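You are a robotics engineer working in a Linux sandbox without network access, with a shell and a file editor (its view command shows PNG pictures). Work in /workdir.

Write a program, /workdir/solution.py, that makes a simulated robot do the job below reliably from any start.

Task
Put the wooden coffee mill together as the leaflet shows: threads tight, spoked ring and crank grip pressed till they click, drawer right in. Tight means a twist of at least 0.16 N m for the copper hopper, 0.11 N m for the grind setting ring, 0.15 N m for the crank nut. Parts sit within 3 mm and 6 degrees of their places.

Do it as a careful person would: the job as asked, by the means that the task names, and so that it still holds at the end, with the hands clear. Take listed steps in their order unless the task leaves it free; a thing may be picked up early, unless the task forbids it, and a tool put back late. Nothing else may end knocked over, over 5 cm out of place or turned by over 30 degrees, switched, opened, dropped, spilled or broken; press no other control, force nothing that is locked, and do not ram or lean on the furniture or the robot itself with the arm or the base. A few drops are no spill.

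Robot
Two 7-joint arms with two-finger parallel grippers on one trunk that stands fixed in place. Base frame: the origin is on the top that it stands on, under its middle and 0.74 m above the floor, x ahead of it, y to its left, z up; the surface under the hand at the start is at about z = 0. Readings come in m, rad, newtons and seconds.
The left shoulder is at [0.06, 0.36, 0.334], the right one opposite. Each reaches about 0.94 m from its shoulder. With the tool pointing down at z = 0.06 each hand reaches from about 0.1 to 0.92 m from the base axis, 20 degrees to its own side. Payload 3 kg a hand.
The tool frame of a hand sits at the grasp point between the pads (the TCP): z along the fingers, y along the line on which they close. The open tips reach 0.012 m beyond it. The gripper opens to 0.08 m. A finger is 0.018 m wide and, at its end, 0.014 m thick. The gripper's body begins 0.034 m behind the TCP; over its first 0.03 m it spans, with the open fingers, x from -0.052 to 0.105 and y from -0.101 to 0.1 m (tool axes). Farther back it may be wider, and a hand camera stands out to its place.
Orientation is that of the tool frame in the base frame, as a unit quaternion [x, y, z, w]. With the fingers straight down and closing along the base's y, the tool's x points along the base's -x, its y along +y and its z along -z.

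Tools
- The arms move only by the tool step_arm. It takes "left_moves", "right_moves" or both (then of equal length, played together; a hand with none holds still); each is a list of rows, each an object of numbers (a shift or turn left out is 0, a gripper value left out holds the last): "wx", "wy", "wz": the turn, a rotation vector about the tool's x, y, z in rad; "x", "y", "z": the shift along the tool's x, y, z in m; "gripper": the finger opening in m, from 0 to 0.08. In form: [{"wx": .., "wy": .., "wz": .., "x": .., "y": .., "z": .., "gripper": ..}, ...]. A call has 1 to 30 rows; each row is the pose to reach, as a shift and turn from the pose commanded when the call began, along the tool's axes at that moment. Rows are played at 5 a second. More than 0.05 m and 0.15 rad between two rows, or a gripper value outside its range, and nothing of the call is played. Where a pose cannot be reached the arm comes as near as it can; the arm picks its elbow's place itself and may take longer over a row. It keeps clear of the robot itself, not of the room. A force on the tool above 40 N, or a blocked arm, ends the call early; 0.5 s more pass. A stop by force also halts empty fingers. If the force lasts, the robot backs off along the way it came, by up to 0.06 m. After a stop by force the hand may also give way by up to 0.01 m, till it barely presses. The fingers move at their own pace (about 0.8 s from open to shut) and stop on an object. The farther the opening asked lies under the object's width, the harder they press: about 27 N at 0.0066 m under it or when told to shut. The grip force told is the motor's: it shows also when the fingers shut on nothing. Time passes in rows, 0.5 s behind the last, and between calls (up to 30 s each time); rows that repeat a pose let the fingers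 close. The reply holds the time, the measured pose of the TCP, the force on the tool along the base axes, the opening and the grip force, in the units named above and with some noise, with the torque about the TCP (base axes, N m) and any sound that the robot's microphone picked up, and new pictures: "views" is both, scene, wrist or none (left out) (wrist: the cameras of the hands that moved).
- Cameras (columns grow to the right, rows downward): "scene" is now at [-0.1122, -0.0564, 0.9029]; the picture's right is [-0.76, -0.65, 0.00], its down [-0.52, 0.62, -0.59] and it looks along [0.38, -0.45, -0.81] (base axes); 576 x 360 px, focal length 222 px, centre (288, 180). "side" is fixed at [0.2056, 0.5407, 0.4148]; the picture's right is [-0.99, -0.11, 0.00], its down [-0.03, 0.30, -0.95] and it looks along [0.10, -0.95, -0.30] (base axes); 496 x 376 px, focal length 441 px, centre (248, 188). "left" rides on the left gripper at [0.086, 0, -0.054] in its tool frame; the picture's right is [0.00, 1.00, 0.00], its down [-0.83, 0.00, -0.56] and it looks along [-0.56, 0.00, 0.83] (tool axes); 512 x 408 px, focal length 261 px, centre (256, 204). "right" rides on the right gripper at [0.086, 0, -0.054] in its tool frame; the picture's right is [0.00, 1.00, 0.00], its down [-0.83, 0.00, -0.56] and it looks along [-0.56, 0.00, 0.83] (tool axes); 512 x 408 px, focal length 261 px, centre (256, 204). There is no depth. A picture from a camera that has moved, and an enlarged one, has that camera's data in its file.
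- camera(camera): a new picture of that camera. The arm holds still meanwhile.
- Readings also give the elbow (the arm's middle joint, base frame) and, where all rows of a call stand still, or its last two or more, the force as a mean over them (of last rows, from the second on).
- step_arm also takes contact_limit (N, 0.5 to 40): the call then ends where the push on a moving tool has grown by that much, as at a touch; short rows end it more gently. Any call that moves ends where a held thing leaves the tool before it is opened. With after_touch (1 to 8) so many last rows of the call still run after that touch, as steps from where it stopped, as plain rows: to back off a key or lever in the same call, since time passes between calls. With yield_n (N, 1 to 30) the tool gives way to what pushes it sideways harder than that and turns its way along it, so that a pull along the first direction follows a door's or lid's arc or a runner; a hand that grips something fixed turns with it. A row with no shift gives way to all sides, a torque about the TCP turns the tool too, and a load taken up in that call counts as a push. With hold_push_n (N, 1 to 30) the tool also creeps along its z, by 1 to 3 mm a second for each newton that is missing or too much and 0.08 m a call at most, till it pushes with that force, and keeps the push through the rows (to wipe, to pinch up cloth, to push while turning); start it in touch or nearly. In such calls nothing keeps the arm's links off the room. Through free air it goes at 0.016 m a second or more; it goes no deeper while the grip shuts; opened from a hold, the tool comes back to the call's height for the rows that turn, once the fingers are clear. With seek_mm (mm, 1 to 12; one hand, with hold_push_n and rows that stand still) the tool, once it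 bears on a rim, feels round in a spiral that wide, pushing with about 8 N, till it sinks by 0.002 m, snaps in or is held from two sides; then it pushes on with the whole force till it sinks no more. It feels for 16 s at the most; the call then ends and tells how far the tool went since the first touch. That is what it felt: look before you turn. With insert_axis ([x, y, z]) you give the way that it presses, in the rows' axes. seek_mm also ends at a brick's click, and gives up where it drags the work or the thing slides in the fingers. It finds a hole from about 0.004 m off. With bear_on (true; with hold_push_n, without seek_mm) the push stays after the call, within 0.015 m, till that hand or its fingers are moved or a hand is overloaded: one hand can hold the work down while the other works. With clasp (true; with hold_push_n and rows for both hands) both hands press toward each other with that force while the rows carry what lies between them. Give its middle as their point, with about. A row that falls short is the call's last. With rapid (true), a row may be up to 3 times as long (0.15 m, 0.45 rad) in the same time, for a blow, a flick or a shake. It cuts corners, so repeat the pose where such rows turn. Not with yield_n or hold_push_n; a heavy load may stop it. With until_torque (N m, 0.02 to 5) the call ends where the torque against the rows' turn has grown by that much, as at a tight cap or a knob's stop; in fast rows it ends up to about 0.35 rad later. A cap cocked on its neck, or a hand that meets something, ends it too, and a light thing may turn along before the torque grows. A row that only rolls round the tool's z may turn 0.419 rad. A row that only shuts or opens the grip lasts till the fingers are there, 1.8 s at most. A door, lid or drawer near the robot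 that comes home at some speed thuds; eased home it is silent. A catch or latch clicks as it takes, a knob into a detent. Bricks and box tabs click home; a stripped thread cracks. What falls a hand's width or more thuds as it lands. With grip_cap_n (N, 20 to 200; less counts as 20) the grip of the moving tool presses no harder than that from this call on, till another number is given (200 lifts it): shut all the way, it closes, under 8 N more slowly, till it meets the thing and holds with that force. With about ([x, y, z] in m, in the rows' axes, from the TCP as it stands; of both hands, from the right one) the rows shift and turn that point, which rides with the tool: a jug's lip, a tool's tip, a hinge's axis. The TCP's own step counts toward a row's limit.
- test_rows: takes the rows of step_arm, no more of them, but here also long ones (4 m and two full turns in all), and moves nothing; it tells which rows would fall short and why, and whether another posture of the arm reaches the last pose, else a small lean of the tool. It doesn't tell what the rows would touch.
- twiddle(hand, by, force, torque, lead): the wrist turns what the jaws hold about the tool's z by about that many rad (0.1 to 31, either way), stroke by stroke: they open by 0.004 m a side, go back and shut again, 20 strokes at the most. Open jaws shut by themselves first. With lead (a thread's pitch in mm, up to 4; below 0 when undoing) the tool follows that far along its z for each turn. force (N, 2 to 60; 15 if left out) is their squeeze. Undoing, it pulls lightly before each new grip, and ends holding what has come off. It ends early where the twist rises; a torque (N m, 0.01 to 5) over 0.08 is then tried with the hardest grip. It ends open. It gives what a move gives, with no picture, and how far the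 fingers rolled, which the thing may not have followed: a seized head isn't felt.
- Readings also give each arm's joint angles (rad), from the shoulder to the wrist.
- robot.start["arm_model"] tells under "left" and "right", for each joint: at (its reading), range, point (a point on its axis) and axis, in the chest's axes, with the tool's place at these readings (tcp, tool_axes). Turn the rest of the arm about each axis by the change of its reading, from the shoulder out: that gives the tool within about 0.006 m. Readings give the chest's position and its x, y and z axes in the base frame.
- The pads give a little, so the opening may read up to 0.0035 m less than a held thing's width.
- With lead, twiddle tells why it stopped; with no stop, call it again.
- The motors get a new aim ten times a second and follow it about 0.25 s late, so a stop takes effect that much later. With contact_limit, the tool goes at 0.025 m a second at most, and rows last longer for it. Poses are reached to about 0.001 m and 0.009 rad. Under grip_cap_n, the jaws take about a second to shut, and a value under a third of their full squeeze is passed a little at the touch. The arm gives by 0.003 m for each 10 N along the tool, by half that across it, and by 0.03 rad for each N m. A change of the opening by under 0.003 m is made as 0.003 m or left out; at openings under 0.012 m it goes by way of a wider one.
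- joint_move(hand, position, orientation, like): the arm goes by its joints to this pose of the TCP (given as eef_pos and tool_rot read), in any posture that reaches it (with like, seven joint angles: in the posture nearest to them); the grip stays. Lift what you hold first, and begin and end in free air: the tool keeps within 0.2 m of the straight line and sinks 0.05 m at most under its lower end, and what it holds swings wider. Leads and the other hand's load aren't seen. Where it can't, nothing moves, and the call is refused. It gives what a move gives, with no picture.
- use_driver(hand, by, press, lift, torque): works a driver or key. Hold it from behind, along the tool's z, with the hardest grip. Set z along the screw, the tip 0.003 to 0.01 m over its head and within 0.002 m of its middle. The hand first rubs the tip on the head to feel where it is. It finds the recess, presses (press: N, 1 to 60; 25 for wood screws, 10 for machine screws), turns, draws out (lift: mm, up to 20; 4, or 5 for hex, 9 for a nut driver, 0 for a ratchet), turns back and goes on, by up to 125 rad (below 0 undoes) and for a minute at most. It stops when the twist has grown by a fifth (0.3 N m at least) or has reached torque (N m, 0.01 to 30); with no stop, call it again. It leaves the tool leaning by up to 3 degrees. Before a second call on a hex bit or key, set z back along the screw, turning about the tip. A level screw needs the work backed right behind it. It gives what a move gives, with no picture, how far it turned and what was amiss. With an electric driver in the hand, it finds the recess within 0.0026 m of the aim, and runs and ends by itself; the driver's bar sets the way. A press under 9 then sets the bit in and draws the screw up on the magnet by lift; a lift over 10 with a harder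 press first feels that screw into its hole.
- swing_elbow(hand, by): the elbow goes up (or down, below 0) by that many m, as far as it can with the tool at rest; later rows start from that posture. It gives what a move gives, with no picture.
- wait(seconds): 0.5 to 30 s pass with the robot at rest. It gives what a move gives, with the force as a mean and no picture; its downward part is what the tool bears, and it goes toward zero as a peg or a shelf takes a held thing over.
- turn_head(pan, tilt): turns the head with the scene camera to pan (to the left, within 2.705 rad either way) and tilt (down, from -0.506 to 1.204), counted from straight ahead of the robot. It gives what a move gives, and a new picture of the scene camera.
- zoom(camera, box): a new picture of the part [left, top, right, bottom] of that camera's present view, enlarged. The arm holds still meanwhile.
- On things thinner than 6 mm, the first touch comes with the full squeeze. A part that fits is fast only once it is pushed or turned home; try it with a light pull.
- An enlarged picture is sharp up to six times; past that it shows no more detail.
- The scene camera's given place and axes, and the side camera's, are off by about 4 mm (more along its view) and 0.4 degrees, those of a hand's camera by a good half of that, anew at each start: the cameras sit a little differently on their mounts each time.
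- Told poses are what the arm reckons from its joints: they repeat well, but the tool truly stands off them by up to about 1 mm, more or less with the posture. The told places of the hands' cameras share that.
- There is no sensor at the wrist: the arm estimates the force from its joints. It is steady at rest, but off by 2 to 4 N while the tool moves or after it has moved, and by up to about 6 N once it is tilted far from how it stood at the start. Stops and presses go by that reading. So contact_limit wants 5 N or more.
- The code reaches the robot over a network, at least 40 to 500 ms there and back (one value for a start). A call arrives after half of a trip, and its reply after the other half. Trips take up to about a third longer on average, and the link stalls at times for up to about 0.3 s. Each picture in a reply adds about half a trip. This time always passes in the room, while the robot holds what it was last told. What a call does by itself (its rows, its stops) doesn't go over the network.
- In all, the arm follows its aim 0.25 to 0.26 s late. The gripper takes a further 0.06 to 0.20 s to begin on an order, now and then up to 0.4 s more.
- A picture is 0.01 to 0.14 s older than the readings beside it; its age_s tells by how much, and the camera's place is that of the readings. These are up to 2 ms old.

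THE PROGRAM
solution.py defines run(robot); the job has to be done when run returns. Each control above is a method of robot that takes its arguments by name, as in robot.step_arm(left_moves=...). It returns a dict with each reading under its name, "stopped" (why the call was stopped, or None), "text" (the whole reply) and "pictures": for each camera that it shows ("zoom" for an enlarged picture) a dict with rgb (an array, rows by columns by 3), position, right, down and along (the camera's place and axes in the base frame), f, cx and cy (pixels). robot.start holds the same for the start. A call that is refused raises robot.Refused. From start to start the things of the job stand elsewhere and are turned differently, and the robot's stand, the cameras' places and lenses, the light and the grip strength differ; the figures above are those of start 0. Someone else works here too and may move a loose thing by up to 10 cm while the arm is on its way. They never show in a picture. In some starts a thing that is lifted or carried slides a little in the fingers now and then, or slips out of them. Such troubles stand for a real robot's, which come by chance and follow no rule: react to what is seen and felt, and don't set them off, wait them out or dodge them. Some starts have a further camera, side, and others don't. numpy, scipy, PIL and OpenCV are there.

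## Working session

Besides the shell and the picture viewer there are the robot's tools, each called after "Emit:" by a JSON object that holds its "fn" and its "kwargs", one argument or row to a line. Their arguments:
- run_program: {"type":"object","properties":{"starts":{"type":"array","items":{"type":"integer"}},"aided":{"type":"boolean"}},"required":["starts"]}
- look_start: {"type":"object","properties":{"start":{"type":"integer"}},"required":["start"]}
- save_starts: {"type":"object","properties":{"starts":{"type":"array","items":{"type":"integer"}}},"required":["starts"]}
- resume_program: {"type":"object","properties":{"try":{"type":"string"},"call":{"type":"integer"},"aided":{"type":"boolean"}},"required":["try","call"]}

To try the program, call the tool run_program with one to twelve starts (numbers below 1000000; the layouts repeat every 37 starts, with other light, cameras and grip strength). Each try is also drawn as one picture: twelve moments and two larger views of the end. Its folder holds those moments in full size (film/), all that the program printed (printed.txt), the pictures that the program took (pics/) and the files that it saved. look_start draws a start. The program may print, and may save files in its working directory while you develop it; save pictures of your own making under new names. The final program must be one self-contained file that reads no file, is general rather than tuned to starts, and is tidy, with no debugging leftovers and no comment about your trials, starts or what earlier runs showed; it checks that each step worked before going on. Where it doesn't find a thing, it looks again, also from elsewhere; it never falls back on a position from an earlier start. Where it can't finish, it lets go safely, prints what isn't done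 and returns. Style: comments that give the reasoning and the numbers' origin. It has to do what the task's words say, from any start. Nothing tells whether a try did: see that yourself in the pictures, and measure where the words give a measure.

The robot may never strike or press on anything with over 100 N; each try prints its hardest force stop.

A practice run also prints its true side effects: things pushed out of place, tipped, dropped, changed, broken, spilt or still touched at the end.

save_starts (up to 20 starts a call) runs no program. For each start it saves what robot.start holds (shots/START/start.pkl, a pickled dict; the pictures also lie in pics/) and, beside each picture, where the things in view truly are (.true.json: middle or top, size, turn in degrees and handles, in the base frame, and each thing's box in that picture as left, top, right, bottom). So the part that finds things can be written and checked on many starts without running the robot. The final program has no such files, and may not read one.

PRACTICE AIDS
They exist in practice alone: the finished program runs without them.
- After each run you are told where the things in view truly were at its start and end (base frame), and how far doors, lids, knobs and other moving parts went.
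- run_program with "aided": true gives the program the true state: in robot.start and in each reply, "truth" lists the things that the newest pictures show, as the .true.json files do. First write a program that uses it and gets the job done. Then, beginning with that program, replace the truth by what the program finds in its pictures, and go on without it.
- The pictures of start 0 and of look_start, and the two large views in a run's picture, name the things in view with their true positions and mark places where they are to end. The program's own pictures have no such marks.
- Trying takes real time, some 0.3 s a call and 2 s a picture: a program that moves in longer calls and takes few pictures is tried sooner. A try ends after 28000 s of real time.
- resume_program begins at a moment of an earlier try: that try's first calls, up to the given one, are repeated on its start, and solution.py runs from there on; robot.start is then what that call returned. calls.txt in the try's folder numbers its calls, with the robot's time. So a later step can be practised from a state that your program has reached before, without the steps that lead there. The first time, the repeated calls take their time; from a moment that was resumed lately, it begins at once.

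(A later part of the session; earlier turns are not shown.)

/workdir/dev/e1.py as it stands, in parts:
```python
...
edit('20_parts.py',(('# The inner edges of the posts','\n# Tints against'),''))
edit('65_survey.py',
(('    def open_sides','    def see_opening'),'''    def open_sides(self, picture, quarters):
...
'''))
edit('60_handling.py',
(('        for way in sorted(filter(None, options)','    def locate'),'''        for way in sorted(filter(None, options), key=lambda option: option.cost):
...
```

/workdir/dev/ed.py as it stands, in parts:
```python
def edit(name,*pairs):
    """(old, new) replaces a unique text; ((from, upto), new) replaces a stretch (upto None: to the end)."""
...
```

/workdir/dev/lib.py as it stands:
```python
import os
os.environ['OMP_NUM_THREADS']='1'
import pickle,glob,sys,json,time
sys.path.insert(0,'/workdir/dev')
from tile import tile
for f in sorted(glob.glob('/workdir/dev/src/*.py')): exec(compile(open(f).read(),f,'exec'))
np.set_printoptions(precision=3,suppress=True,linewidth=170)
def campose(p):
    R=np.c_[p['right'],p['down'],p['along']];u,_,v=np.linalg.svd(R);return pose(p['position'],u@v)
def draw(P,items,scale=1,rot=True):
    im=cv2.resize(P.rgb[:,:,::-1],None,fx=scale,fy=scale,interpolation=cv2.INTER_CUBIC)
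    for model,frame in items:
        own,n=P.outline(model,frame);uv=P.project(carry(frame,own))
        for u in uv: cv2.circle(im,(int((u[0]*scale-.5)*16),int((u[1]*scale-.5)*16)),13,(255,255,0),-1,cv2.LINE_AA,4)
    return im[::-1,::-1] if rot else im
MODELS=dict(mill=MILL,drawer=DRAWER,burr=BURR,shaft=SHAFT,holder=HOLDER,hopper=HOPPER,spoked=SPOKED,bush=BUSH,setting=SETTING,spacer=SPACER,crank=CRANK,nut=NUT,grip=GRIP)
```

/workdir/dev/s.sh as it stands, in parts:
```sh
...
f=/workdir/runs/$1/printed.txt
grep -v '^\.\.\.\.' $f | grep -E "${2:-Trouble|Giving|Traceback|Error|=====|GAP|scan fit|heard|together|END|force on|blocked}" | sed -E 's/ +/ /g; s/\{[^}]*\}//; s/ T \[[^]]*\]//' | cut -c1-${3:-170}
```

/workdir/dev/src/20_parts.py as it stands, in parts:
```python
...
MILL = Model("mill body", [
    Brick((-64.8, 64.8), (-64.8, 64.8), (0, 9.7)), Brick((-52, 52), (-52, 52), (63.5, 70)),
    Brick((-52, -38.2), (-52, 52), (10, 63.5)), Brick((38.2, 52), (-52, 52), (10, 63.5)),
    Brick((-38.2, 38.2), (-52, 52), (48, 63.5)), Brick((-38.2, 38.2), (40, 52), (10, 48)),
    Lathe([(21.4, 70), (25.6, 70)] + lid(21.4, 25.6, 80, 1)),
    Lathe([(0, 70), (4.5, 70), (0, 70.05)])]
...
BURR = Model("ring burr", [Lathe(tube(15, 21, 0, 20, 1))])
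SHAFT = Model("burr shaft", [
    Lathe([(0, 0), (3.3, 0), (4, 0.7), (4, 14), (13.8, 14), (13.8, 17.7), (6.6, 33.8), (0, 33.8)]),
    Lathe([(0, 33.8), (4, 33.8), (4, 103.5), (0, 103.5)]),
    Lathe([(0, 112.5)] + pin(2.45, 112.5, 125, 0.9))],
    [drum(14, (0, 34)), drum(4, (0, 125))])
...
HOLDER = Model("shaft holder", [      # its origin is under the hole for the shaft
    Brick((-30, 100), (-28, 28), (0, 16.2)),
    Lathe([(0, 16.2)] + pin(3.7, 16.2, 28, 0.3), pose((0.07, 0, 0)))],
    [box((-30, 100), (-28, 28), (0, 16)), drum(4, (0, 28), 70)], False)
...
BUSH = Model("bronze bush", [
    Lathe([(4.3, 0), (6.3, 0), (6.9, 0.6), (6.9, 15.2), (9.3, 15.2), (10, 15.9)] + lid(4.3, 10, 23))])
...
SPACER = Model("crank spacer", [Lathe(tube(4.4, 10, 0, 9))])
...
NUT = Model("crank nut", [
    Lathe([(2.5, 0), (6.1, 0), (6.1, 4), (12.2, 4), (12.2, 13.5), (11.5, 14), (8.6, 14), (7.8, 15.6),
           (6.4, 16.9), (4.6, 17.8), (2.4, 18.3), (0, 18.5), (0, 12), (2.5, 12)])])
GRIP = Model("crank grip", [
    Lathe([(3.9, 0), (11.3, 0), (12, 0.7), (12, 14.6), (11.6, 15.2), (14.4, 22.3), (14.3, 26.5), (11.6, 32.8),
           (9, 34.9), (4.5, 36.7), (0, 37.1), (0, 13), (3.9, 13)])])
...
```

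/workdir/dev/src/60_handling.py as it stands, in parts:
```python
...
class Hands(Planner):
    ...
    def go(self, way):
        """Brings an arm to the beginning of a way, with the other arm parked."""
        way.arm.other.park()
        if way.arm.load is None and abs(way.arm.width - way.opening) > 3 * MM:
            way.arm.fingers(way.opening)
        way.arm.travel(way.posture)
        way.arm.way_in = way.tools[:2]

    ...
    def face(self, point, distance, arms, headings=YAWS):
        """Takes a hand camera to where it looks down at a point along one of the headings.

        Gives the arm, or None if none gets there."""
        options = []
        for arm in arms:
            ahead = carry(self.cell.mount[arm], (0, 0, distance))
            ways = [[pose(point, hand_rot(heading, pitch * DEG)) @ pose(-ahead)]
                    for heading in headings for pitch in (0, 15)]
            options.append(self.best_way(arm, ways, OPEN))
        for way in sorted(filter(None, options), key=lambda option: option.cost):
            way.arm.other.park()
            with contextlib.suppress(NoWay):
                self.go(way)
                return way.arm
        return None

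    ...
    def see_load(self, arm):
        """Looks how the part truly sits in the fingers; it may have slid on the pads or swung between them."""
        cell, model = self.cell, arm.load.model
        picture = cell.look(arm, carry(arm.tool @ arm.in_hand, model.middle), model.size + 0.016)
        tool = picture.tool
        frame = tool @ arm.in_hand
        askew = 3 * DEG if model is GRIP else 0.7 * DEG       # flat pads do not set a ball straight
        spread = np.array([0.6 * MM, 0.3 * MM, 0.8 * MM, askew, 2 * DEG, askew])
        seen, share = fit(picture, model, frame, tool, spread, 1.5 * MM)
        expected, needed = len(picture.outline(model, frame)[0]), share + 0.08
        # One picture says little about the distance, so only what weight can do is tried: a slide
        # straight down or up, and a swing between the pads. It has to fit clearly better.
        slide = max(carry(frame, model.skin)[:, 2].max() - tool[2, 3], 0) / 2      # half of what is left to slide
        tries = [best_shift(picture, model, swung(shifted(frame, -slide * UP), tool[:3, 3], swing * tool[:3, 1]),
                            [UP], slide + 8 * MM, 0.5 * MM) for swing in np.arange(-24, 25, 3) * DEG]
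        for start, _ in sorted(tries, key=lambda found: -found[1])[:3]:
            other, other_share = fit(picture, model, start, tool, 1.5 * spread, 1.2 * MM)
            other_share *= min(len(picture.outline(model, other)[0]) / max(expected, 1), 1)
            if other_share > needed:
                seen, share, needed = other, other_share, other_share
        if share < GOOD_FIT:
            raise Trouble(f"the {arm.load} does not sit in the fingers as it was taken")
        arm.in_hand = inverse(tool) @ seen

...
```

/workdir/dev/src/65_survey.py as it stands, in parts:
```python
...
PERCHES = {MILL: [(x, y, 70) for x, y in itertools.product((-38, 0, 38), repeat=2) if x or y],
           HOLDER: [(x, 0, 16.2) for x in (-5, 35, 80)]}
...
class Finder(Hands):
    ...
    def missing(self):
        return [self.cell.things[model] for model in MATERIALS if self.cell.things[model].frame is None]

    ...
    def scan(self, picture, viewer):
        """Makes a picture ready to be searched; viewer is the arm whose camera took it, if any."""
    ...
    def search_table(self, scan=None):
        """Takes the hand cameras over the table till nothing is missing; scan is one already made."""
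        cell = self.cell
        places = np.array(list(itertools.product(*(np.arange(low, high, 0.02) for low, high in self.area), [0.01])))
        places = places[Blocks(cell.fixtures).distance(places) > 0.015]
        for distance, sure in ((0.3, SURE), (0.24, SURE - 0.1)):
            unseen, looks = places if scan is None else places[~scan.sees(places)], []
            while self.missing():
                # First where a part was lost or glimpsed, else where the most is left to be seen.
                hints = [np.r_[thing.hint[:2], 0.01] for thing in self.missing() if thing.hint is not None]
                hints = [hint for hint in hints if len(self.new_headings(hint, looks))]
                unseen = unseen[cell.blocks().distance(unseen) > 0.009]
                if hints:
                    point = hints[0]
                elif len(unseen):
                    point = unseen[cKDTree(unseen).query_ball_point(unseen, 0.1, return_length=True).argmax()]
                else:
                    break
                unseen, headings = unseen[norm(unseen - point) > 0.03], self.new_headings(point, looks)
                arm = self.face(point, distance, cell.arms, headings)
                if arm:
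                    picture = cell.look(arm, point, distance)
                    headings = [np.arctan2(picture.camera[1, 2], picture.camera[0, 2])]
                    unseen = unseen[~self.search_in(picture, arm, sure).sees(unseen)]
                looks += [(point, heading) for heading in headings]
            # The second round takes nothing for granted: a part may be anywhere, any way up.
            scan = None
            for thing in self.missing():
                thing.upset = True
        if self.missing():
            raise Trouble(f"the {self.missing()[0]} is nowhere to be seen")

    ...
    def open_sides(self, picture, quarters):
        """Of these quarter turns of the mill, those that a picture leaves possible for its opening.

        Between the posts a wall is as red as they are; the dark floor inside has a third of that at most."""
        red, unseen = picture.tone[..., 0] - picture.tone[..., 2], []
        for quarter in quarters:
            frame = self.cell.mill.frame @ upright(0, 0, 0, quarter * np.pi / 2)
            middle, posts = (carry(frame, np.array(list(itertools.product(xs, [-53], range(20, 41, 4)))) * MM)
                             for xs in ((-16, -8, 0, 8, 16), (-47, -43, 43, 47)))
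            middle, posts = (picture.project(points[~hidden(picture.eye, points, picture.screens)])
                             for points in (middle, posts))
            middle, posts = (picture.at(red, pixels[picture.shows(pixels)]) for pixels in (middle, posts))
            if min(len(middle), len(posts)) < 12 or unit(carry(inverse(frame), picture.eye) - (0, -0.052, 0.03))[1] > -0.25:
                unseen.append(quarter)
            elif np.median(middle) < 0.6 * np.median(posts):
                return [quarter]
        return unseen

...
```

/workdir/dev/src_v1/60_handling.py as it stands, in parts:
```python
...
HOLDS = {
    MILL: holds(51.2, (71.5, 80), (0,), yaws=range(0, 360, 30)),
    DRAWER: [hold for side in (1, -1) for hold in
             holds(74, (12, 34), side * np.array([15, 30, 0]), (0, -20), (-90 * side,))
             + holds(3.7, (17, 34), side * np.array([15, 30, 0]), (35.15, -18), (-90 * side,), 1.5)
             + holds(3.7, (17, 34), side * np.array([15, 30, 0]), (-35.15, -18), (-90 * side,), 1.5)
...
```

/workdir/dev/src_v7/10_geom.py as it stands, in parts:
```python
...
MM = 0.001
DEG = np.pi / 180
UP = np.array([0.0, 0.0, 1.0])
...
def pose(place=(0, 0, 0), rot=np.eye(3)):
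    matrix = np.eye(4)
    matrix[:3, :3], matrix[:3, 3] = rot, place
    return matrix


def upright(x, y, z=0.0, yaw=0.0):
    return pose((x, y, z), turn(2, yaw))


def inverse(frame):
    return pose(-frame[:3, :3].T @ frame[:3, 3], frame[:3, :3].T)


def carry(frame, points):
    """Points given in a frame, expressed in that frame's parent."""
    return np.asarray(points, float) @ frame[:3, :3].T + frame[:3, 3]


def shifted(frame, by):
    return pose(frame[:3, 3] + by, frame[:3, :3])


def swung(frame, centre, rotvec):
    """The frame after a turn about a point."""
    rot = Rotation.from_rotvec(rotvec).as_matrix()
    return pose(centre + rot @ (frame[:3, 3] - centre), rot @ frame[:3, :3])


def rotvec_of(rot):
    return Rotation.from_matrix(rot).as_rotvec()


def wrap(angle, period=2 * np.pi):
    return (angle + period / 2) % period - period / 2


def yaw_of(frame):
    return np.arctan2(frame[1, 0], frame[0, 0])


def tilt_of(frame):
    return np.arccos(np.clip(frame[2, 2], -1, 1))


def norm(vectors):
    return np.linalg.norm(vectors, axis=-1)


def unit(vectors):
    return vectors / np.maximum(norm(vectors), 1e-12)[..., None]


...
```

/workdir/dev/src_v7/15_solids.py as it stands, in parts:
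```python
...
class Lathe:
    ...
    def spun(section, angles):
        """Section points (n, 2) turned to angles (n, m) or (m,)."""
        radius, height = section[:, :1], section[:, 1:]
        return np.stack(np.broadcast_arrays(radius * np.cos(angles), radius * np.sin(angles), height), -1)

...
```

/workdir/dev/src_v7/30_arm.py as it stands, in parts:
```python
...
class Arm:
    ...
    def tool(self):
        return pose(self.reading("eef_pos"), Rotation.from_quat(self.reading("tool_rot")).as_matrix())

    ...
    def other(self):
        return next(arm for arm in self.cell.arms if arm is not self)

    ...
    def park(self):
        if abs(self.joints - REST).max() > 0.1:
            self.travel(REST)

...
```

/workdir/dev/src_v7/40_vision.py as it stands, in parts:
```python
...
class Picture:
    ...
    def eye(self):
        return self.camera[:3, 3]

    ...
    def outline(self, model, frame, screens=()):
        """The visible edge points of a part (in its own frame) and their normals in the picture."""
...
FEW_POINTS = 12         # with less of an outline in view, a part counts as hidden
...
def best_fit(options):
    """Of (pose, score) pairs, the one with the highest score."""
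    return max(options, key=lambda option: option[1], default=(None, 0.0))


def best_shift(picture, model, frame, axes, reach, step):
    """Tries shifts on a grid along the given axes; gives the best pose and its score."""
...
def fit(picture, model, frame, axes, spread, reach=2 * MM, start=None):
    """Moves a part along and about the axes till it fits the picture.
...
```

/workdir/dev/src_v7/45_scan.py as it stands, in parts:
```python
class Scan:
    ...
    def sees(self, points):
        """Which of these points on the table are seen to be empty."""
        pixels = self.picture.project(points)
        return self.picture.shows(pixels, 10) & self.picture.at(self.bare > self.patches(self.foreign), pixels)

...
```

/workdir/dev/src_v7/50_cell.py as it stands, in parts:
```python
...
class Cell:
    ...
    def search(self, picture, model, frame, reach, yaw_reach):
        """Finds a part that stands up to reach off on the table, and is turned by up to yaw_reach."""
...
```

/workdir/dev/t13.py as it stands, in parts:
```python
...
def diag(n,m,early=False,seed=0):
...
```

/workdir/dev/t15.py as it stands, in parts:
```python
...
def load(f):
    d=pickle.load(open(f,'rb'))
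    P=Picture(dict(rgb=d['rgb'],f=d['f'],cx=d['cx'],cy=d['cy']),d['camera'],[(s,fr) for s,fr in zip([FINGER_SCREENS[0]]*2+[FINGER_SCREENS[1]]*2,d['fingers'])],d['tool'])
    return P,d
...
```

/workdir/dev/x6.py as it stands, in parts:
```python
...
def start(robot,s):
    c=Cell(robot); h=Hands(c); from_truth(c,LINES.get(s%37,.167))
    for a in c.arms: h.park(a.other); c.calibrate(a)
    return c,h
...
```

```bash
cd /workdir; cat > dev/e2.py <<'E'
import sys; sys.path.insert(0,'dev')
from ed import edit
edit('60_handling.py',('''            way.arm.other.park()
            with contextlib.suppress(NoWay):''','''            with contextlib.suppress(NoWay):'''))
edit('65_survey.py',('''            unseen, looks = places if scan is None else places[~scan.sees(places)], []
            while self.missing():''','''            unseen, looks, misses = places if scan is None else places[~scan.sees(places)], [], 0
            while self.missing() and misses < 8:        # by then only places out of reach are left'''),
('''                looks += [(point, heading) for heading in headings]
''','''                looks += [(point, heading) for heading in headings]
                misses = 0 if arm else misses + 1
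'''),
('''            if min(len(middle), len(posts)) < 12 or unit(carry(inverse(frame), picture.eye) - (0, -0.052, 0.03))[1] > -0.25:
''','''            facing = -unit(carry(inverse(frame), picture.eye) - (0, -0.052, 0.03))[1]
            if min(len(middle), len(posts)) < 12 or facing < 0.25:
'''))
E
python3 dev/e2.py
cat > dev/t24.py <<'E'
from t15 import *
NS=SimpleNamespace
# opening
bad=0;n=0
for f,yaw,good in pickle.load(open('dev/open.pkl','rb')):
    if 'start26' in f and '044' in f: yaw-=180
    P,d=load(f); fr=d['items'][0][1]
    r=Finder.open_sides(NS(cell=NS(mill=NS(frame=fr))),P,range(4)); n+=1
    true=[q for q in range(4) if abs(wrap(yaw_of(fr)+q*np.pi/2-yaw*DEG))<.5][0]
    if true not in r or len(r)==4: print(f,true,r)
print(n,'opening pictures')
# see_load
def run_load(f,model,prior=None):
    P,d=load(f); fr=d['items'][0][1] if prior is None else prior
    arm=NS(load=NS(model=model),tool=P.tool,in_hand=inverse(P.tool)@fr)
    t=time.time()
    try: Hands.see_load(NS(cell=NS(look=lambda *a:P)),arm)
    except Trouble as e: return None,P
    new=P.tool@arm.in_hand
    return (new-fr)[:3,3]*1e3,rotvec_of(new[:3,:3]@fr[:3,:3].T)/DEG,time.time()-t,P,new
P,d=load('runs/044_start24/fit032.pkl'); wrong=d['items'][0][1]
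prior=min((P.tool@inverse(h.tool) for h in HOLDS[SHAFT]),key=tilt_of); print('tilt',tilt_of(prior))
r=run_load('runs/044_start24/fit032.pkl',SHAFT,prior); print(r[:3])
cv2.imwrite('dev/o.png',draw(r[3],[(SHAFT,r[4])],2))
names={m.name:m for m in MODELS.values()}
cnt=0
for run in sorted(glob.glob('/workdir/runs/044_start*')):
    for m in re.finditer(r'fit(\d+) in hand moved',open(run+'/printed.txt').read()):
        f=f'{run}/fit{m[1]}.pkl'; name=pickle.load(open(f,'rb'))['items'][0][0]
        r=run_load(f,names[name]); cnt+=1
        if r[0] is None or norm(r[0])>1.2: print(f[14:],name,r[:3] if r[0] is not None else None)
print(cnt)
E
timeout 500 python3 dev/t24.py
```

```text
/workdir/runs/042_start20/fit009.pkl 0 [0, 1, 2, 3]
/workdir/runs/043_start20/fit009.pkl 0 [0, 1, 2, 3]
/workdir/runs/043_start26/fit008.pkl 3 [0, 1, 2, 3]
/workdir/runs/044_start2/fit009.pkl 2 [0, 1, 2, 3]
/workdir/runs/044_start20/fit009.pkl 0 [0, 1, 2, 3]
/workdir/runs/044_start26/fit008.pkl 3 [0, 1, 2, 3]
68 opening pictures
tilt 0.004000294699237311
(array([ 11.739, -32.633, -22.284]), array([-16.651,  -6.063,  -0.075]), 0.6023385524749756)
044_start24/fit032.pkl burr shaft (array([ 13.508, -36.433, -39.519]), array([-19.526,  -7.399,  -0.095]), 0.6164498329162598)
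044_start24/fit034.pkl burr shaft (array([ 13.178, -32.177, -22.902]), array([-16.547,  -6.781,  -0.272]), 0.5722160339355469)
044_start33/fit058.pkl crank grip (array([ -0.887,  -0.955, -11.157]), array([-2.064,  1.634, -0.751]), 0.30690765380859375)
113
```

View /workdir/dev/o.png

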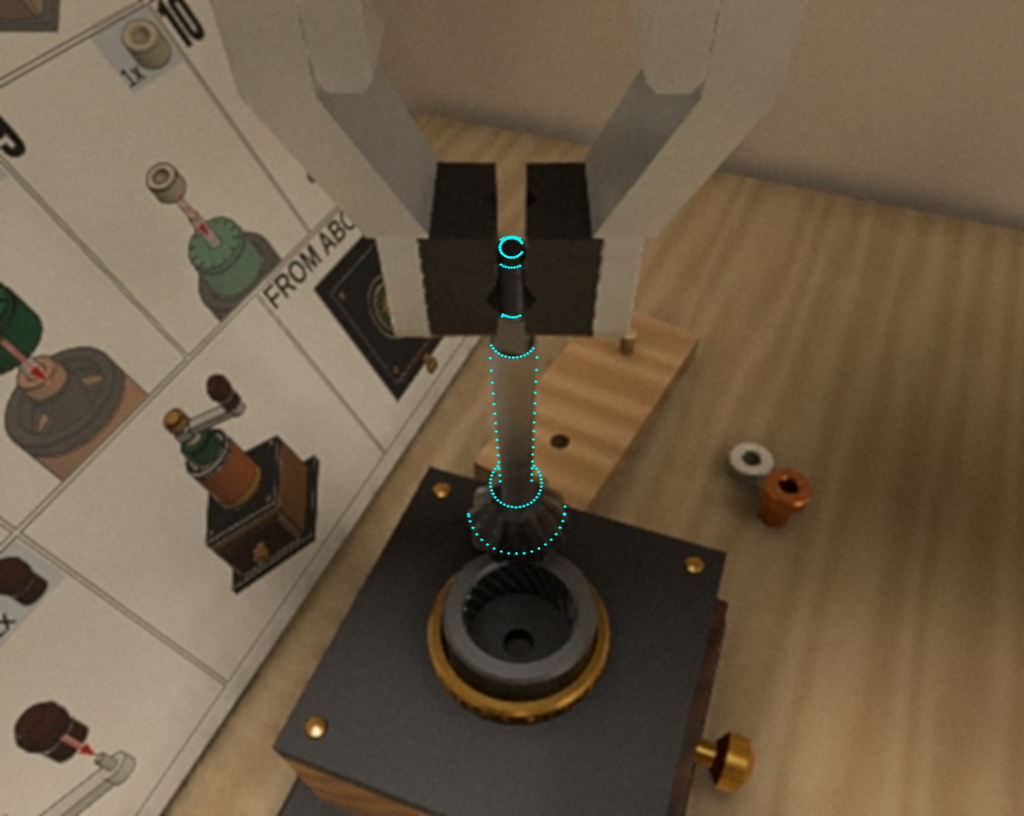

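```bash
cd /workdir; cat > dev/t25.py <<'E'
from t15 import *
ims=[]
for f in ('runs/044_start24/fit032.pkl','runs/044_start24/fit034.pkl'):
    P,d=load(f); T=P.tool; print('tool tilt',tilt_of(T@np.diag([1,-1,-1,1]))/DEG,T[:3,3])
    prior=T@inverse(HOLDS[SHAFT][0].tool); res=[]
    for sw in range(-24,25,4):
        s,sc=best_shift(P,SHAFT,swung(shifted(prior,-.015*UP),T[:3,3],sw*DEG*T[:3,1]),[UP],.025,.0005)
        o,sh=fit(P,SHAFT,s,T,1.5*np.array([.6*MM,.3*MM,.8*MM,.7*DEG,2*DEG,.7*DEG]),1.2*MM)
        print(sw,'%.2f %.2f'%(sc,sh),(inverse(T)@o)[:3,3]*1e3,len(P.outline(SHAFT,o)[0])); res.append((sh,o))
    ims.append(draw(P,[(SHAFT,max(res,key=lambda r:r[0])[1])],1.5))
P,d=load('runs/044_start33/fit058.pkl'); fr=d['items'][0][1]
ims.append(draw(P,[(GRIP,fr)],1.5)); ims.append(draw(P,[(GRIP,shifted(fr,-.011*UP))],1.5))
cv2.imwrite('dev/o.png',np.vstack([np.hstack(ims[:2]),np.hstack(ims[2:])])[:, :]); 
E
timeout 100 python3 dev/t25.py; grep "fit058" runs/044_start33/printed.txt
```

```text
tool tilt 0.22920000307485294 [ 0.41  -0.131  0.203]
-24 0.44 0.76 [-44.1    -0.39  112.608] 146
-20 0.40 0.65 [-38.466  -1.33  128.274] 199
-16 0.46 0.80 [-31.004  -1.27  120.18 ] 161
-12 0.37 0.68 [-22.77   -0.223 122.371] 171
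-8 0.38 0.67 [-14.727  -0.018 124.097] 189
-4 0.36 0.73 [ -7.281  -0.937 125.444] 194
0 0.44 0.71 [ -0.461  -0.265 126.073] 202
4 0.37 0.63 [  8.092   0.002 126.964] 196
8 0.37 0.64 [ 15.44    0.617 126.243] 192
12 0.31 0.57 [ 22.935  -0.07  123.21 ] 193
16 0.28 0.58 [ 29.858   0.238 107.684] 193
20 0.28 0.54 [ 38.726   0.252 121.031] 194
24 0.28 0.57 [ 46.013  -0.238 118.134] 204
tool tilt 18.584090443916306 [ 0.409 -0.134  0.196]
-24 0.32 0.66 [-36.559  -0.175 112.895] 226
-20 0.36 0.58 [-31.867  -0.687 107.761] 177
-16 0.37 0.74 [-22.868  -0.055 112.863] 202
-12 0.35 0.71 [-16.799   0.327 115.374] 198
-8 0.42 0.68 [ -4.376  -0.491 128.374] 238
-4 0.40 0.70 [ -0.113  -0.141 125.283] 246
0 0.48 0.77 [  6.393  -0.262 118.124] 196
4 0.33 0.70 [ 14.168  -0.213 117.99 ] 201
8 0.33 0.63 [ 22.179  -0.365 117.986] 195
12 0.36 0.69 [ 31.237  -0.542 117.852] 198
16 0.36 0.63 [ 39.759  -0.421 116.024] 196
20 0.38 0.62 [ 46.439  -0.435 113.494] 191
24 0.35 0.60 [ 53.232  -0.653 110.887] 191
[394]   fit058 in hand moved [-1.73 -0.2   9.01] [ 0.31 14.25  0.36] [0.0, 0.93, 0.89, 0.61]
```

View /workdir/dev/o.png

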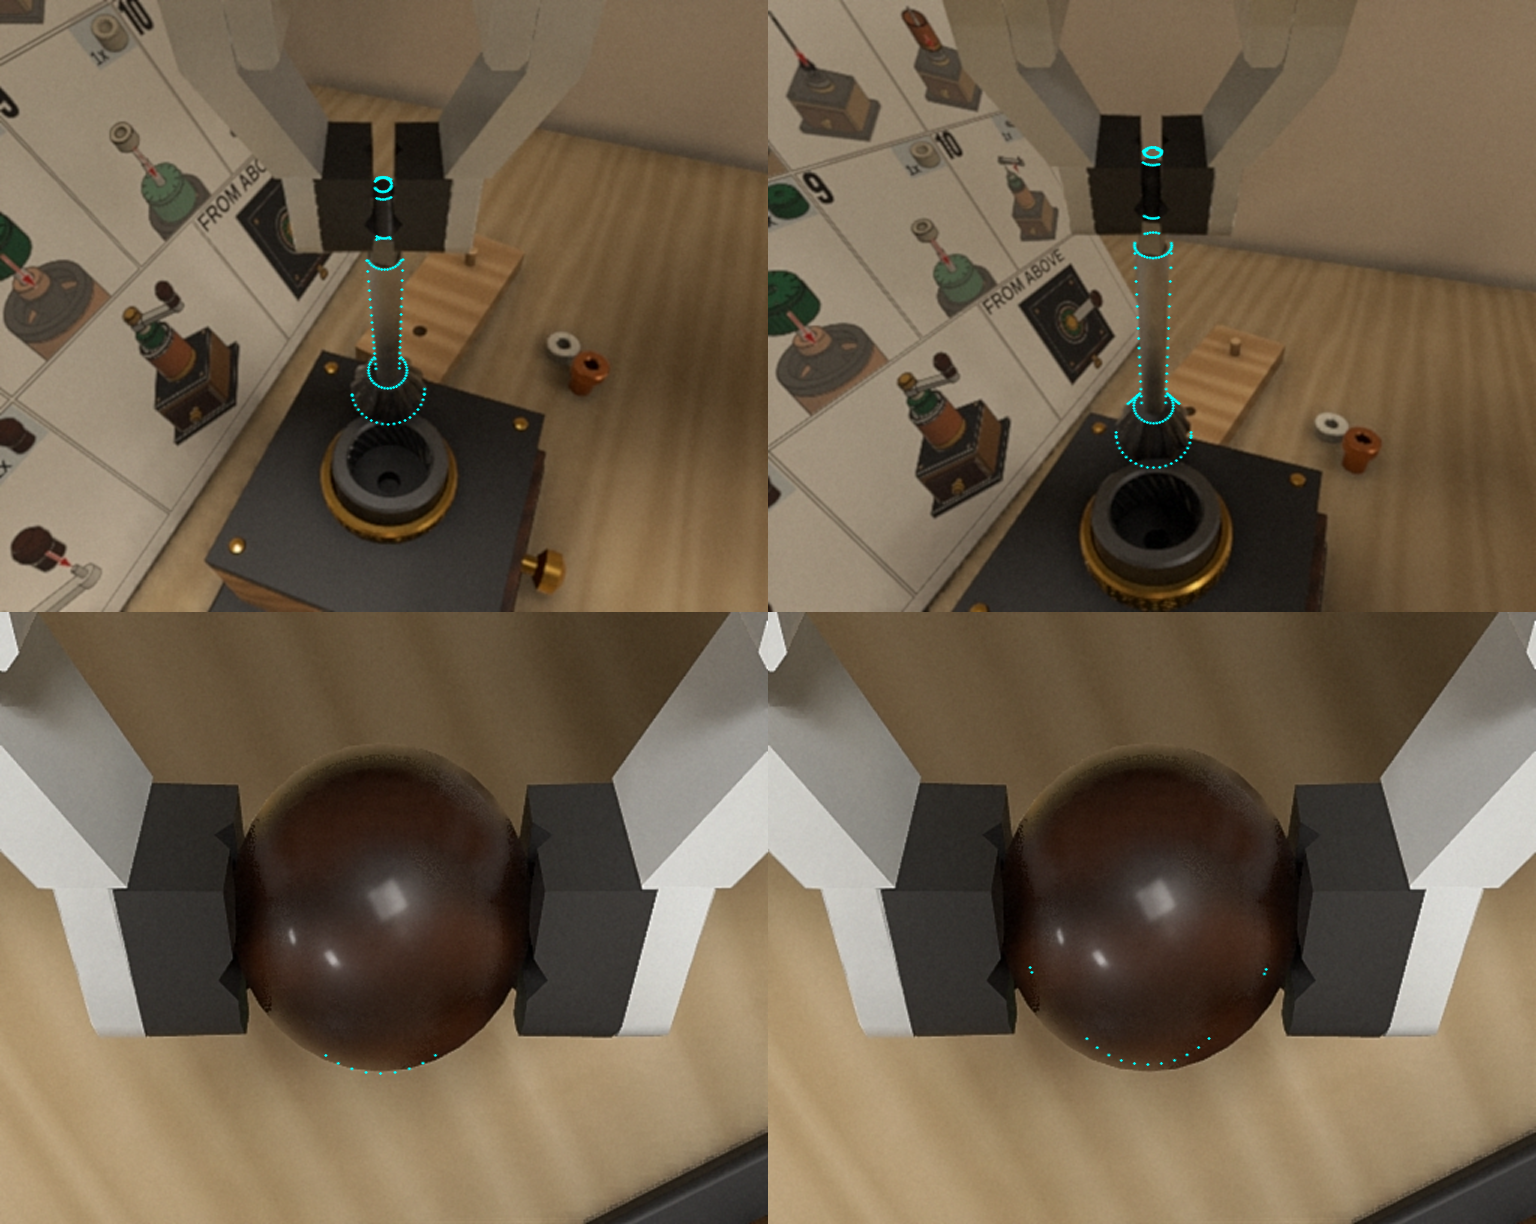

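```bash
cd /workdir; for r in 044_start33 044_start9 044_start8 043_start18; do echo "== $r"; grep -v '^\.\.\.\.' runs/$r/printed.txt | sed -E 's/ +/ /g; s/\{[^}]*\}//; s/ T \[[^]]*\]//' | grep -B8 -A3 "grip is not where" | cut -c1-170; done
```

```text
== 044_start33
[377] fit056 crank nut at [ 415.31 -232.81 171.71] yaw -12.0 tilt 0.0 share 0.79 ERR [-0.7 -0.8] along -0.7 side r
[377] GAP crank nut 0.5
[377] ===== put_on_grip crank grip t 1067 real 1959
[377] plan crank grip None uses [('r', 0.5), ('l', 1.3)] 1.0s
[377] move crank grip left cost 3.2+1.3 w29 pitch 55 skew 0 in way [] [ 0.18 -0.04] -> [ 0.39 -0.09] 11.6s
[385] fit057 crank grip at [177.75 -36.08 11.96] yaw -35.9 tilt 84.0 share 0.95 ERR [ 0.6 -1.8] along -1.6 side l
[394] fit058 in hand moved [-1.73 -0.2 9.01] [ 0.31 14.25 0.36] [0.0, 0.93, 0.89, 0.61]
[400] fit059 crank grip at [390. -95.55 0. ] yaw -120.0 tilt 0.0 share 0.00 ERR [-2. -4.5] along 4.9 side l
Trouble: the crank grip is not where it was. Trying again.
[408] scan fit060 left grip 0.85 | missing [] 16s
[415] fit061 mill at [ 415.04 -233.11 -0.04] yaw -92.0 tilt 0.0 share 0.78 ERR [-1. -0.1] along -1.0 side r
[416] fit062 crank at [ 415.58 -232.82 161.3 ] yaw 65.6 tilt 0.6 share 0.94 
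== 044_start9
[575] fit094 crank nut at [ 421.53 -130.64 171.14] yaw -58.0 tilt 0.0 share 0.81 ERR [-0.5 -0.6] along -0.5 side r
[575] GAP crank nut 0.2
[575] ===== put_on_grip crank grip t 1539 real 2880
[575] plan crank grip None uses [('r', 0.6), ('l', 1.1)] 0.9s
[575] move crank grip right cost 4.9+1.2 w29 pitch 55 skew 0 in way [] [0.19 0. ] -> [ 0.3 -0.01] 7.8s
[580] fit095 crank grip at [184.61 5.97 11.96] yaw 121.9 tilt 84.0 share 0.95 ERR [-0.1 0.5] along -0.5 side r
[589] fit096 in hand moved [0.02 0.18 8.55] [-0.19 17.88 -0.15] [0.0, 0.93, 0.87, 0.71]
[595] fit097 crank grip at [300. -14.45 0. ] yaw -40.0 tilt 0.0 share 0.00 ERR [ 5. -4.5] along 6.7 side r
Trouble: the crank grip is not where it was. Trying again.
[605] scan fit098 left grip 0.84 | missing [] 15s
[611] fit099 mill at [ 421.5 -130.77 0.07] yaw -98.0 tilt 0.0 share 0.87 ERR [-0.5 -0.8] along -0.5 side r
[612] fit100 crank at [ 421.39 -130.33 161.24] yaw 97.3 tilt 0.4 share 0.89 
== 044_start8
[420] fit063 crank at [ 417.08 -116.84 160.82] yaw 96.8 tilt 0.4 share 0.91 
[420] plan crank grip None uses [('r', 0.6), ('l', 1.1)] 1.2s
[420] move crank grip left cost 3.2+1.3 w29 pitch 55 skew 0 in way [] [ 0.18 -0.02] -> [0.29 0.01] 7.3s
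[427] fit064 crank grip at [188.43 -15.21 11.92] yaw 12.6 tilt 84.0 share 0.98 ERR [ 2.3 -0.2] along -2.2 side l
[437] fit065 in hand moved [ 3.4 -0.1 5.96] [ 0.12 15.72 0.37] [0.0, 0.95, 0.89, 0.68]
[439] step_arm l  [286.1 6.1 30. ] F [-2.4, 3.4, -1.0] w 26.8 | stopped in row 11 (left hand): touch
[440] step_arm l  [286.1 6.2 30. ] F [-2.6, 3.9, -0.1] w 26.8 | stopped in row 4 (left hand): touch
[444] fit066 crank grip at [285. 4.94 0. ] yaw -120.0 tilt 0.0 share 0.00 ERR [-3. -6.1] along 6.7 side l
Trouble: the crank grip is not where it was. Trying again.
[462] fit067 mill at [ 417.26 -118.42 -0.28] yaw -88.1 tilt 0.0 share 0.87 ERR [-0.7 -1.4] along -0.5 side s
[462] scan fit068 None holde 0.95 grip 0.85 | missing ['crank grip'] 17s
[467] scan fit069 right grip 0.88 | missing [] 17s
== 043_start18
[485] ===== put_on crank grip t 1902 real 2998
[485] plan crank grip None uses [('r', 0.9), ('l', 1.0)] 0.4s
[485] move crank grip left cost 3.0+1.4 w29 pitch 55 skew 0 in way [] [ 0.34 -0.01] -> [ 0.37 -0.08] 2.7s
[493] fit071 crank grip at [344.82 -12.57 11.87] yaw 13.0 tilt 84.0 share 0.98 ERR [0.7 1.6] along -1.0 side l
[501] fit072 in hand moved [-10.5 -0.25 -1.6 ] [ 0.65 -17.4 -0.06] [0.0, 0.0, 0.76, 0.55]
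[503] step_arm l  [369.9 -79.1 36.3] F [1.7, 2.6, 1.4] w 27.0 | stopped in row 9 (left hand): touch
[504] step_arm l  [370.2 -79.3 36.1] F [1.7, 1.6, 2.2] w 27.0 | stopped in row 4 (left hand): touch
[508] fit073 crank grip at [375. -79.14 0. ] yaw 0.0 tilt 0.0 share 0.00 ERR [-7. 0.9] along -7.0 side l
Trouble: the crank grip is not where it was. Trying again.
[519] scan fit074 right grip 0.80 | missing [] 9s
[519] plan crank grip right cost 2.4+1.0 w29 pitch 0 skew 0 in way [] uses [('r', 1.0)] 0.8s
[523] fit075 crank grip at [382. -79.95 -0.02] yaw 0.0 tilt 0.0 share 0.85 ERR [0. 0.1] along -0.0 side r
```

```bash
cd /workdir; sed -n '/^class Lathe/,/^class Wire/p' dev/src/15_solids.py; grep -n "^GRIP" -A5 dev/src/20_parts.py
```

```text
class Lathe:
    """A turned solid, from its half section: (radius, height) in mm, anticlockwise."""
    AROUND = np.linspace(0, 2 * np.pi, 40, endpoint=False)

    def __init__(self, section, frame=np.eye(4)):
        self.frame = frame
        self.start = np.array(section, float) * MM
        self.run = np.roll(self.start, -1, 0) - self.start
        self.normal = unit(self.run[:, ::-1] * (1, -1))
        before = np.roll(self.normal, 1, 0)
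        # A bend of under 35 degrees stands for a smooth curve and draws no line.
        self.sharp = ((before * self.normal).sum(1) < np.cos(35 * DEG)) & (self.start[:, 0] > 0)
        self.outward = unit(before + self.normal)

    @staticmethod
    def spun(section, angles):
        """Section points (n, 2) turned to angles (n, m) or (m,)."""
        radius, height = section[:, :1], section[:, 1:]
        return np.stack(np.broadcast_arrays(radius * np.cos(angles), radius * np.sin(angles), height), -1)

    def edges(self, eye):
        """Points on rims and outlines, the edge's direction there, and the way out of the solid."""
        rims = self.spun(self.start[self.sharp], self.AROUND)
        parts = [(rims, np.cross(UP, rims), self.spun(self.outward[self.sharp], self.AROUND))]
        # An outline runs where the line of sight grazes the surface.
        counts = np.where(abs(self.normal[:, 0]) > 0.05, np.clip(norm(self.run) / 0.002, 1, 16), 0)
        side = np.repeat(np.arange(len(counts)), counts.astype(int))
        share = np.concatenate([(np.arange(n) + 0.5) / max(n, 1) for n in counts.astype(int)])
        on, normal = self.start[side] + share[:, None] * self.run[side], self.normal[side]
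        cosine = (on[:, 0] - normal[:, 1] * (eye[2] - on[:, 1]) / normal[:, 0]) / np.hypot(*eye[:2])
        real = (abs(cosine) < 1) & (on[:, 0] > 0)
        angles = np.arctan2(eye[1], eye[0]) + np.arccos(cosine[real])[:, None] * (1, -1)
        points, normals = self.spun(on[real], angles), self.spun(normal[real], angles)
        parts.append((points, np.cross(normals, points - eye), normals))
        return [np.vstack([part[k].reshape(-1, 3) for part in parts]) for k in range(3)]

    def hits(self, eye, rays):
        """For each ray, the share of its length at which it first meets the solid."""
        a, b = self.normal.T
        offset = (self.normal * self.start).sum(1) - b * eye[2]
        flat, rise = rays[:, :2], rays[:, 2:]
        square = a ** 2 * (flat ** 2).sum(1)[:, None] - (b * rise) ** 2
        linear = a ** 2 * (flat @ eye[:2])[:, None] + offset * b * rise
        root = np.sqrt(np.maximum(linear ** 2 - square * (a ** 2 * (eye[:2] @ eye[:2]) - offset ** 2), 0))
        share = (-linear + np.array([root, -root])) / np.where(square == 0, 1e-20, square)
        radius = np.hypot(eye[0] + share * rays[:, :1], eye[1] + share * rays[:, 1:2]) - self.start[:, 0]
        height = eye[2] + share * rise - self.start[:, 1]
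        on_side = (radius * self.run[:, 0] + height * self.run[:, 1]) / (self.run ** 2).sum(1)
        real = (abs(radius * a + height * b) < 1e-6) & (on_side >= 0) & (on_side <= 1) & (share > 0)
        return np.where(real, share, np.inf).min((0, 2))

    def skin(self):
        """Points all over the surface."""
        return self.spun(self.start + self.run / 2, self.AROUND[::2]).reshape(-1, 3)

    def reach(self, direction):
        """How far the solid extends in a direction."""
        return (self.start @ (norm(direction[:2]), direction[2])).max()


class Brick:
    """A box that spans these x, y and z ranges (mm)."""

    def __init__(self, x, y, z):
        span = np.array([x, y, z], float) * MM
        self.frame = pose(span.mean(1))
        self.half = np.diff(span)[:, 0] / 2
        points, directions, outward = [], [], []
        for axis, signs in itertools.product(range(3), itertools.product((-1, 1), repeat=2)):
            count = int(np.clip(self.half[axis] / 0.001, 2, 22))
            corner = np.tile(np.insert(np.array(signs, float), axis, 0), (count, 1))
            outward.append(unit(corner))
            corner[:, axis] = (2 * np.arange(count) + 1) / count - 1
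            points.append(corner * self.half)
            directions.append(np.tile(np.eye(3)[axis], (count, 1)))
        self.lines = np.vstack(points), np.vstack(directions), np.vstack(outward)

    def edges(self, eye):
        return self.lines

    def hits(self, eye, rays):
        shares = (np.array([-self.half, self.half])[:, None] - eye) / np.where(rays == 0, 1e-20, rays)
        enter, leave = shares.min(0).max(1), shares.max(0).min(1)
        return np.where((enter < leave) & (leave > 0), np.maximum(enter, 0), np.inf)

    def skin(self):
        grid = np.array(list(itertools.product((-1, -0.6, -0.2, 0.2, 0.6, 1), repeat=3)))
        return grid[(abs(grid) == 1).sum(1) == 1] * self.half

    def reach(self, direction):
        return self.half @ abs(direction)


class Wire:
117:GRIP = Model("crank grip", [
118-    Lathe([(3.9, 0), (11.3, 0), (12, 0.7), (12, 14.6), (11.6, 15.2), (14.4, 22.3), (14.3, 26.5), (11.6, 32.8),
119-           (9, 34.9), (4.5, 36.7), (0, 37.1), (0, 13), (3.9, 13)])])
120-# The leaflets are A3 sheets that lean back by 30 degrees; the origin is under the lower edge.
121-SHEET = [(0, -210, 4), (0, 210, 4), (150, 210, 262), (150, -210, 262)]
122-LEAFLET = Model("leaflet", [Wire(list(zip(SHEET, SHEET[1:] + SHEET[:1])))], round_=False)
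```

```bash
cd /workdir; cat > dev/e3.py <<'E'
import sys; sys.path.insert(0,'dev')
from ed import edit
edit('15_solids.py',('''        parts.append((points, np.cross(normals, points - eye), normals))
''','''        parts.append((points, np.cross(normals, points - eye), normals))
        if np.hypot(*eye[:2]) < 0.5 * abs(eye[2]):
            # Seen end on, a smooth bulge draws a line where its surface turns away.
            rings = self.spun(self.start, self.AROUND)
            faces = ((eye - rings) * self.spun(self.normal, self.AROUND)).sum(-1)
            before = ((eye - rings) * self.spun(np.roll(self.normal, 1, 0), self.AROUND)).sum(-1)
            turns = (faces * before < 0) & (~self.sharp & (self.start[:, 0] > 10 * MM))[:, None]
            parts.append((rings[turns], np.cross(UP, rings[turns]), self.spun(self.outward, self.AROUND)[turns]))
'''))
edit('60_handling.py',('''        expected, needed = len(picture.outline(model, frame)[0]), share + 0.08
''','''        expected, needed = len(picture.outline(model, frame)[0]), share + 0.08
        if expected < FEW_POINTS:
            return
'''),('/ max(expected, 1), 1)','/ expected, 1)'))
E
python3 dev/e3.py
cat > dev/t26.py <<'E'
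from t15 import *
NS=SimpleNamespace
ims=[]
for f in ('runs/044_start33/fit059.pkl','runs/044_start9/fit097.pkl','runs/044_start8/fit066.pkl'):
    P,d=load(f); fr=d['items'][0][1]
    o,sh=Cell.search(None,P,GRIP,fr,.015,0); print((o-fr)[:3,3]*1e3,sh,len(P.outline(GRIP,o)[0])); ims.append(draw(P,[(GRIP,o)]))
for f in ('runs/044_start33/fit058.pkl','runs/044_start9/fit096.pkl','runs/044_start8/fit065.pkl'):
    P,d=load(f); prior=min((P.tool@inverse(h.tool) for h in HOLDS[GRIP]),key=tilt_of)
    arm=NS(load=NS(model=GRIP),tool=P.tool,in_hand=inverse(P.tool)@prior)
    try: Hands.see_load(NS(cell=NS(look=lambda *a:P)),arm)
    except Trouble as e: print(e)
    o=P.tool@arm.in_hand; print(tilt_of(prior),(o-prior)[:3,3]*1e3,tilt_of(o)/DEG); ims.append(draw(P,[(GRIP,o)]))
# perch
for f in sorted(glob.glob('runs/044_start26/fit02[5-9].pkl'))+['runs/044_start24/fit035.pkl']:
    P,d=load(f); t=time.time()
    base,fr,model=(MILL,upright(.355,-.1117,0,-46*DEG),BUSH) if 'start26' in f else (HOLDER,upright(.4364,-.2549,0,-99.5*DEG+0*np.pi/2),SHAFT)
    P.screens+=[(s,fr) for s in base.solids]
    for m in (model,NUT,SPACER,BURR):
        res=[Cell.search(None,P,m,fr@pose(np.array(p)*MM),.024,0) for p in PERCHES[base]]
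        o,sh=best_fit(res); print(f[5:],m.name,o[:3,3],'%.2f %.1fs'%(sh,time.time()-t))
        if m is model and len(ims)<8 or m is SHAFT: ims.append(draw(P,[(m,o)]))
cv2.imwrite('dev/o.png',np.vstack([np.hstack(ims[k:k+3]) for k in (0,3,6)]))
E
timeout 200 python3 dev/t26.py
```

```text
[ 2.495  4.643 -0.045] 0.9494426846504211 50
[-5.057  4.238 -0.032] 0.979228138923645 53
[ 3.14   6.666 -0.017] 0.943706750869751 51
0.004956822057218565 [ 0.036  0.235 -0.191] 0.2799807861096864
0.006487289083933292 [-0.183 -0.095  0.032] 0.4630750576506201
0.0011439607121616583 [-0.349 -0.186 -0.379] 0.183688638517034
044_start26/fit025.pkl bronze bush [ 0.342 -0.171  0.07 ] 0.92 1.1s
044_start26/fit025.pkl crank nut [ 0.281 -0.129  0.07 ] 0.67 1.9s
044_start26/fit025.pkl crank spacer [ 0.348 -0.172  0.07 ] 0.90 2.8s
044_start26/fit025.pkl ring burr [ 0.351 -0.114  0.07 ] 0.64 3.8s
044_start26/fit026.pkl bronze bush [ 0.301 -0.111  0.07 ] 0.00 0.1s
044_start26/fit026.pkl crank nut [ 0.301 -0.111  0.07 ] 0.00 0.2s
044_start26/fit026.pkl crank spacer [ 0.301 -0.111  0.07 ] 0.00 0.2s
044_start26/fit026.pkl ring burr [ 0.301 -0.111  0.07 ] 0.00 0.3s
044_start26/fit027.pkl bronze bush [ 0.301 -0.111  0.07 ] 0.00 0.1s
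044_start26/fit027.pkl crank nut [ 0.301 -0.111  0.07 ] 0.00 0.2s
044_start26/fit027.pkl crank spacer [ 0.301 -0.111  0.07 ] 0.00 0.2s
044_start26/fit027.pkl ring burr [ 0.301 -0.111  0.07 ] 0.00 0.3s
044_start26/fit028.pkl bronze bush [ 0.301 -0.111  0.07 ] 0.00 0.1s
044_start26/fit028.pkl crank nut [ 0.301 -0.111  0.07 ] 0.00 0.2s
044_start26/fit028.pkl crank spacer [ 0.301 -0.111  0.07 ] 0.00 0.3s
044_start26/fit028.pkl ring burr [ 0.301 -0.111  0.07 ] 0.00 0.3s
044_start26/fit029.pkl bronze bush [ 0.301 -0.111  0.07 ] 0.00 0.1s
044_start26/fit029.pkl crank nut [ 0.301 -0.111  0.07 ] 0.00 0.2s
044_start26/fit029.pkl crank spacer [ 0.301 -0.111  0.07 ] 0.00 0.2s
044_start26/fit029.pkl ring burr [ 0.301 -0.111  0.07 ] 0.00 0.3s
044_start24/fit035.pkl burr shaft [ 0.442 -0.282  0.016] 0.85 0.4s
044_start24/fit035.pkl crank nut [ 0.439 -0.283  0.016] 0.68 0.7s
044_start24/fit035.pkl crank spacer [ 0.441 -0.29   0.016] 0.59 1.0s
044_start24/fit035.pkl ring burr [ 0.438 -0.281  0.016] 0.53 1.3s
```

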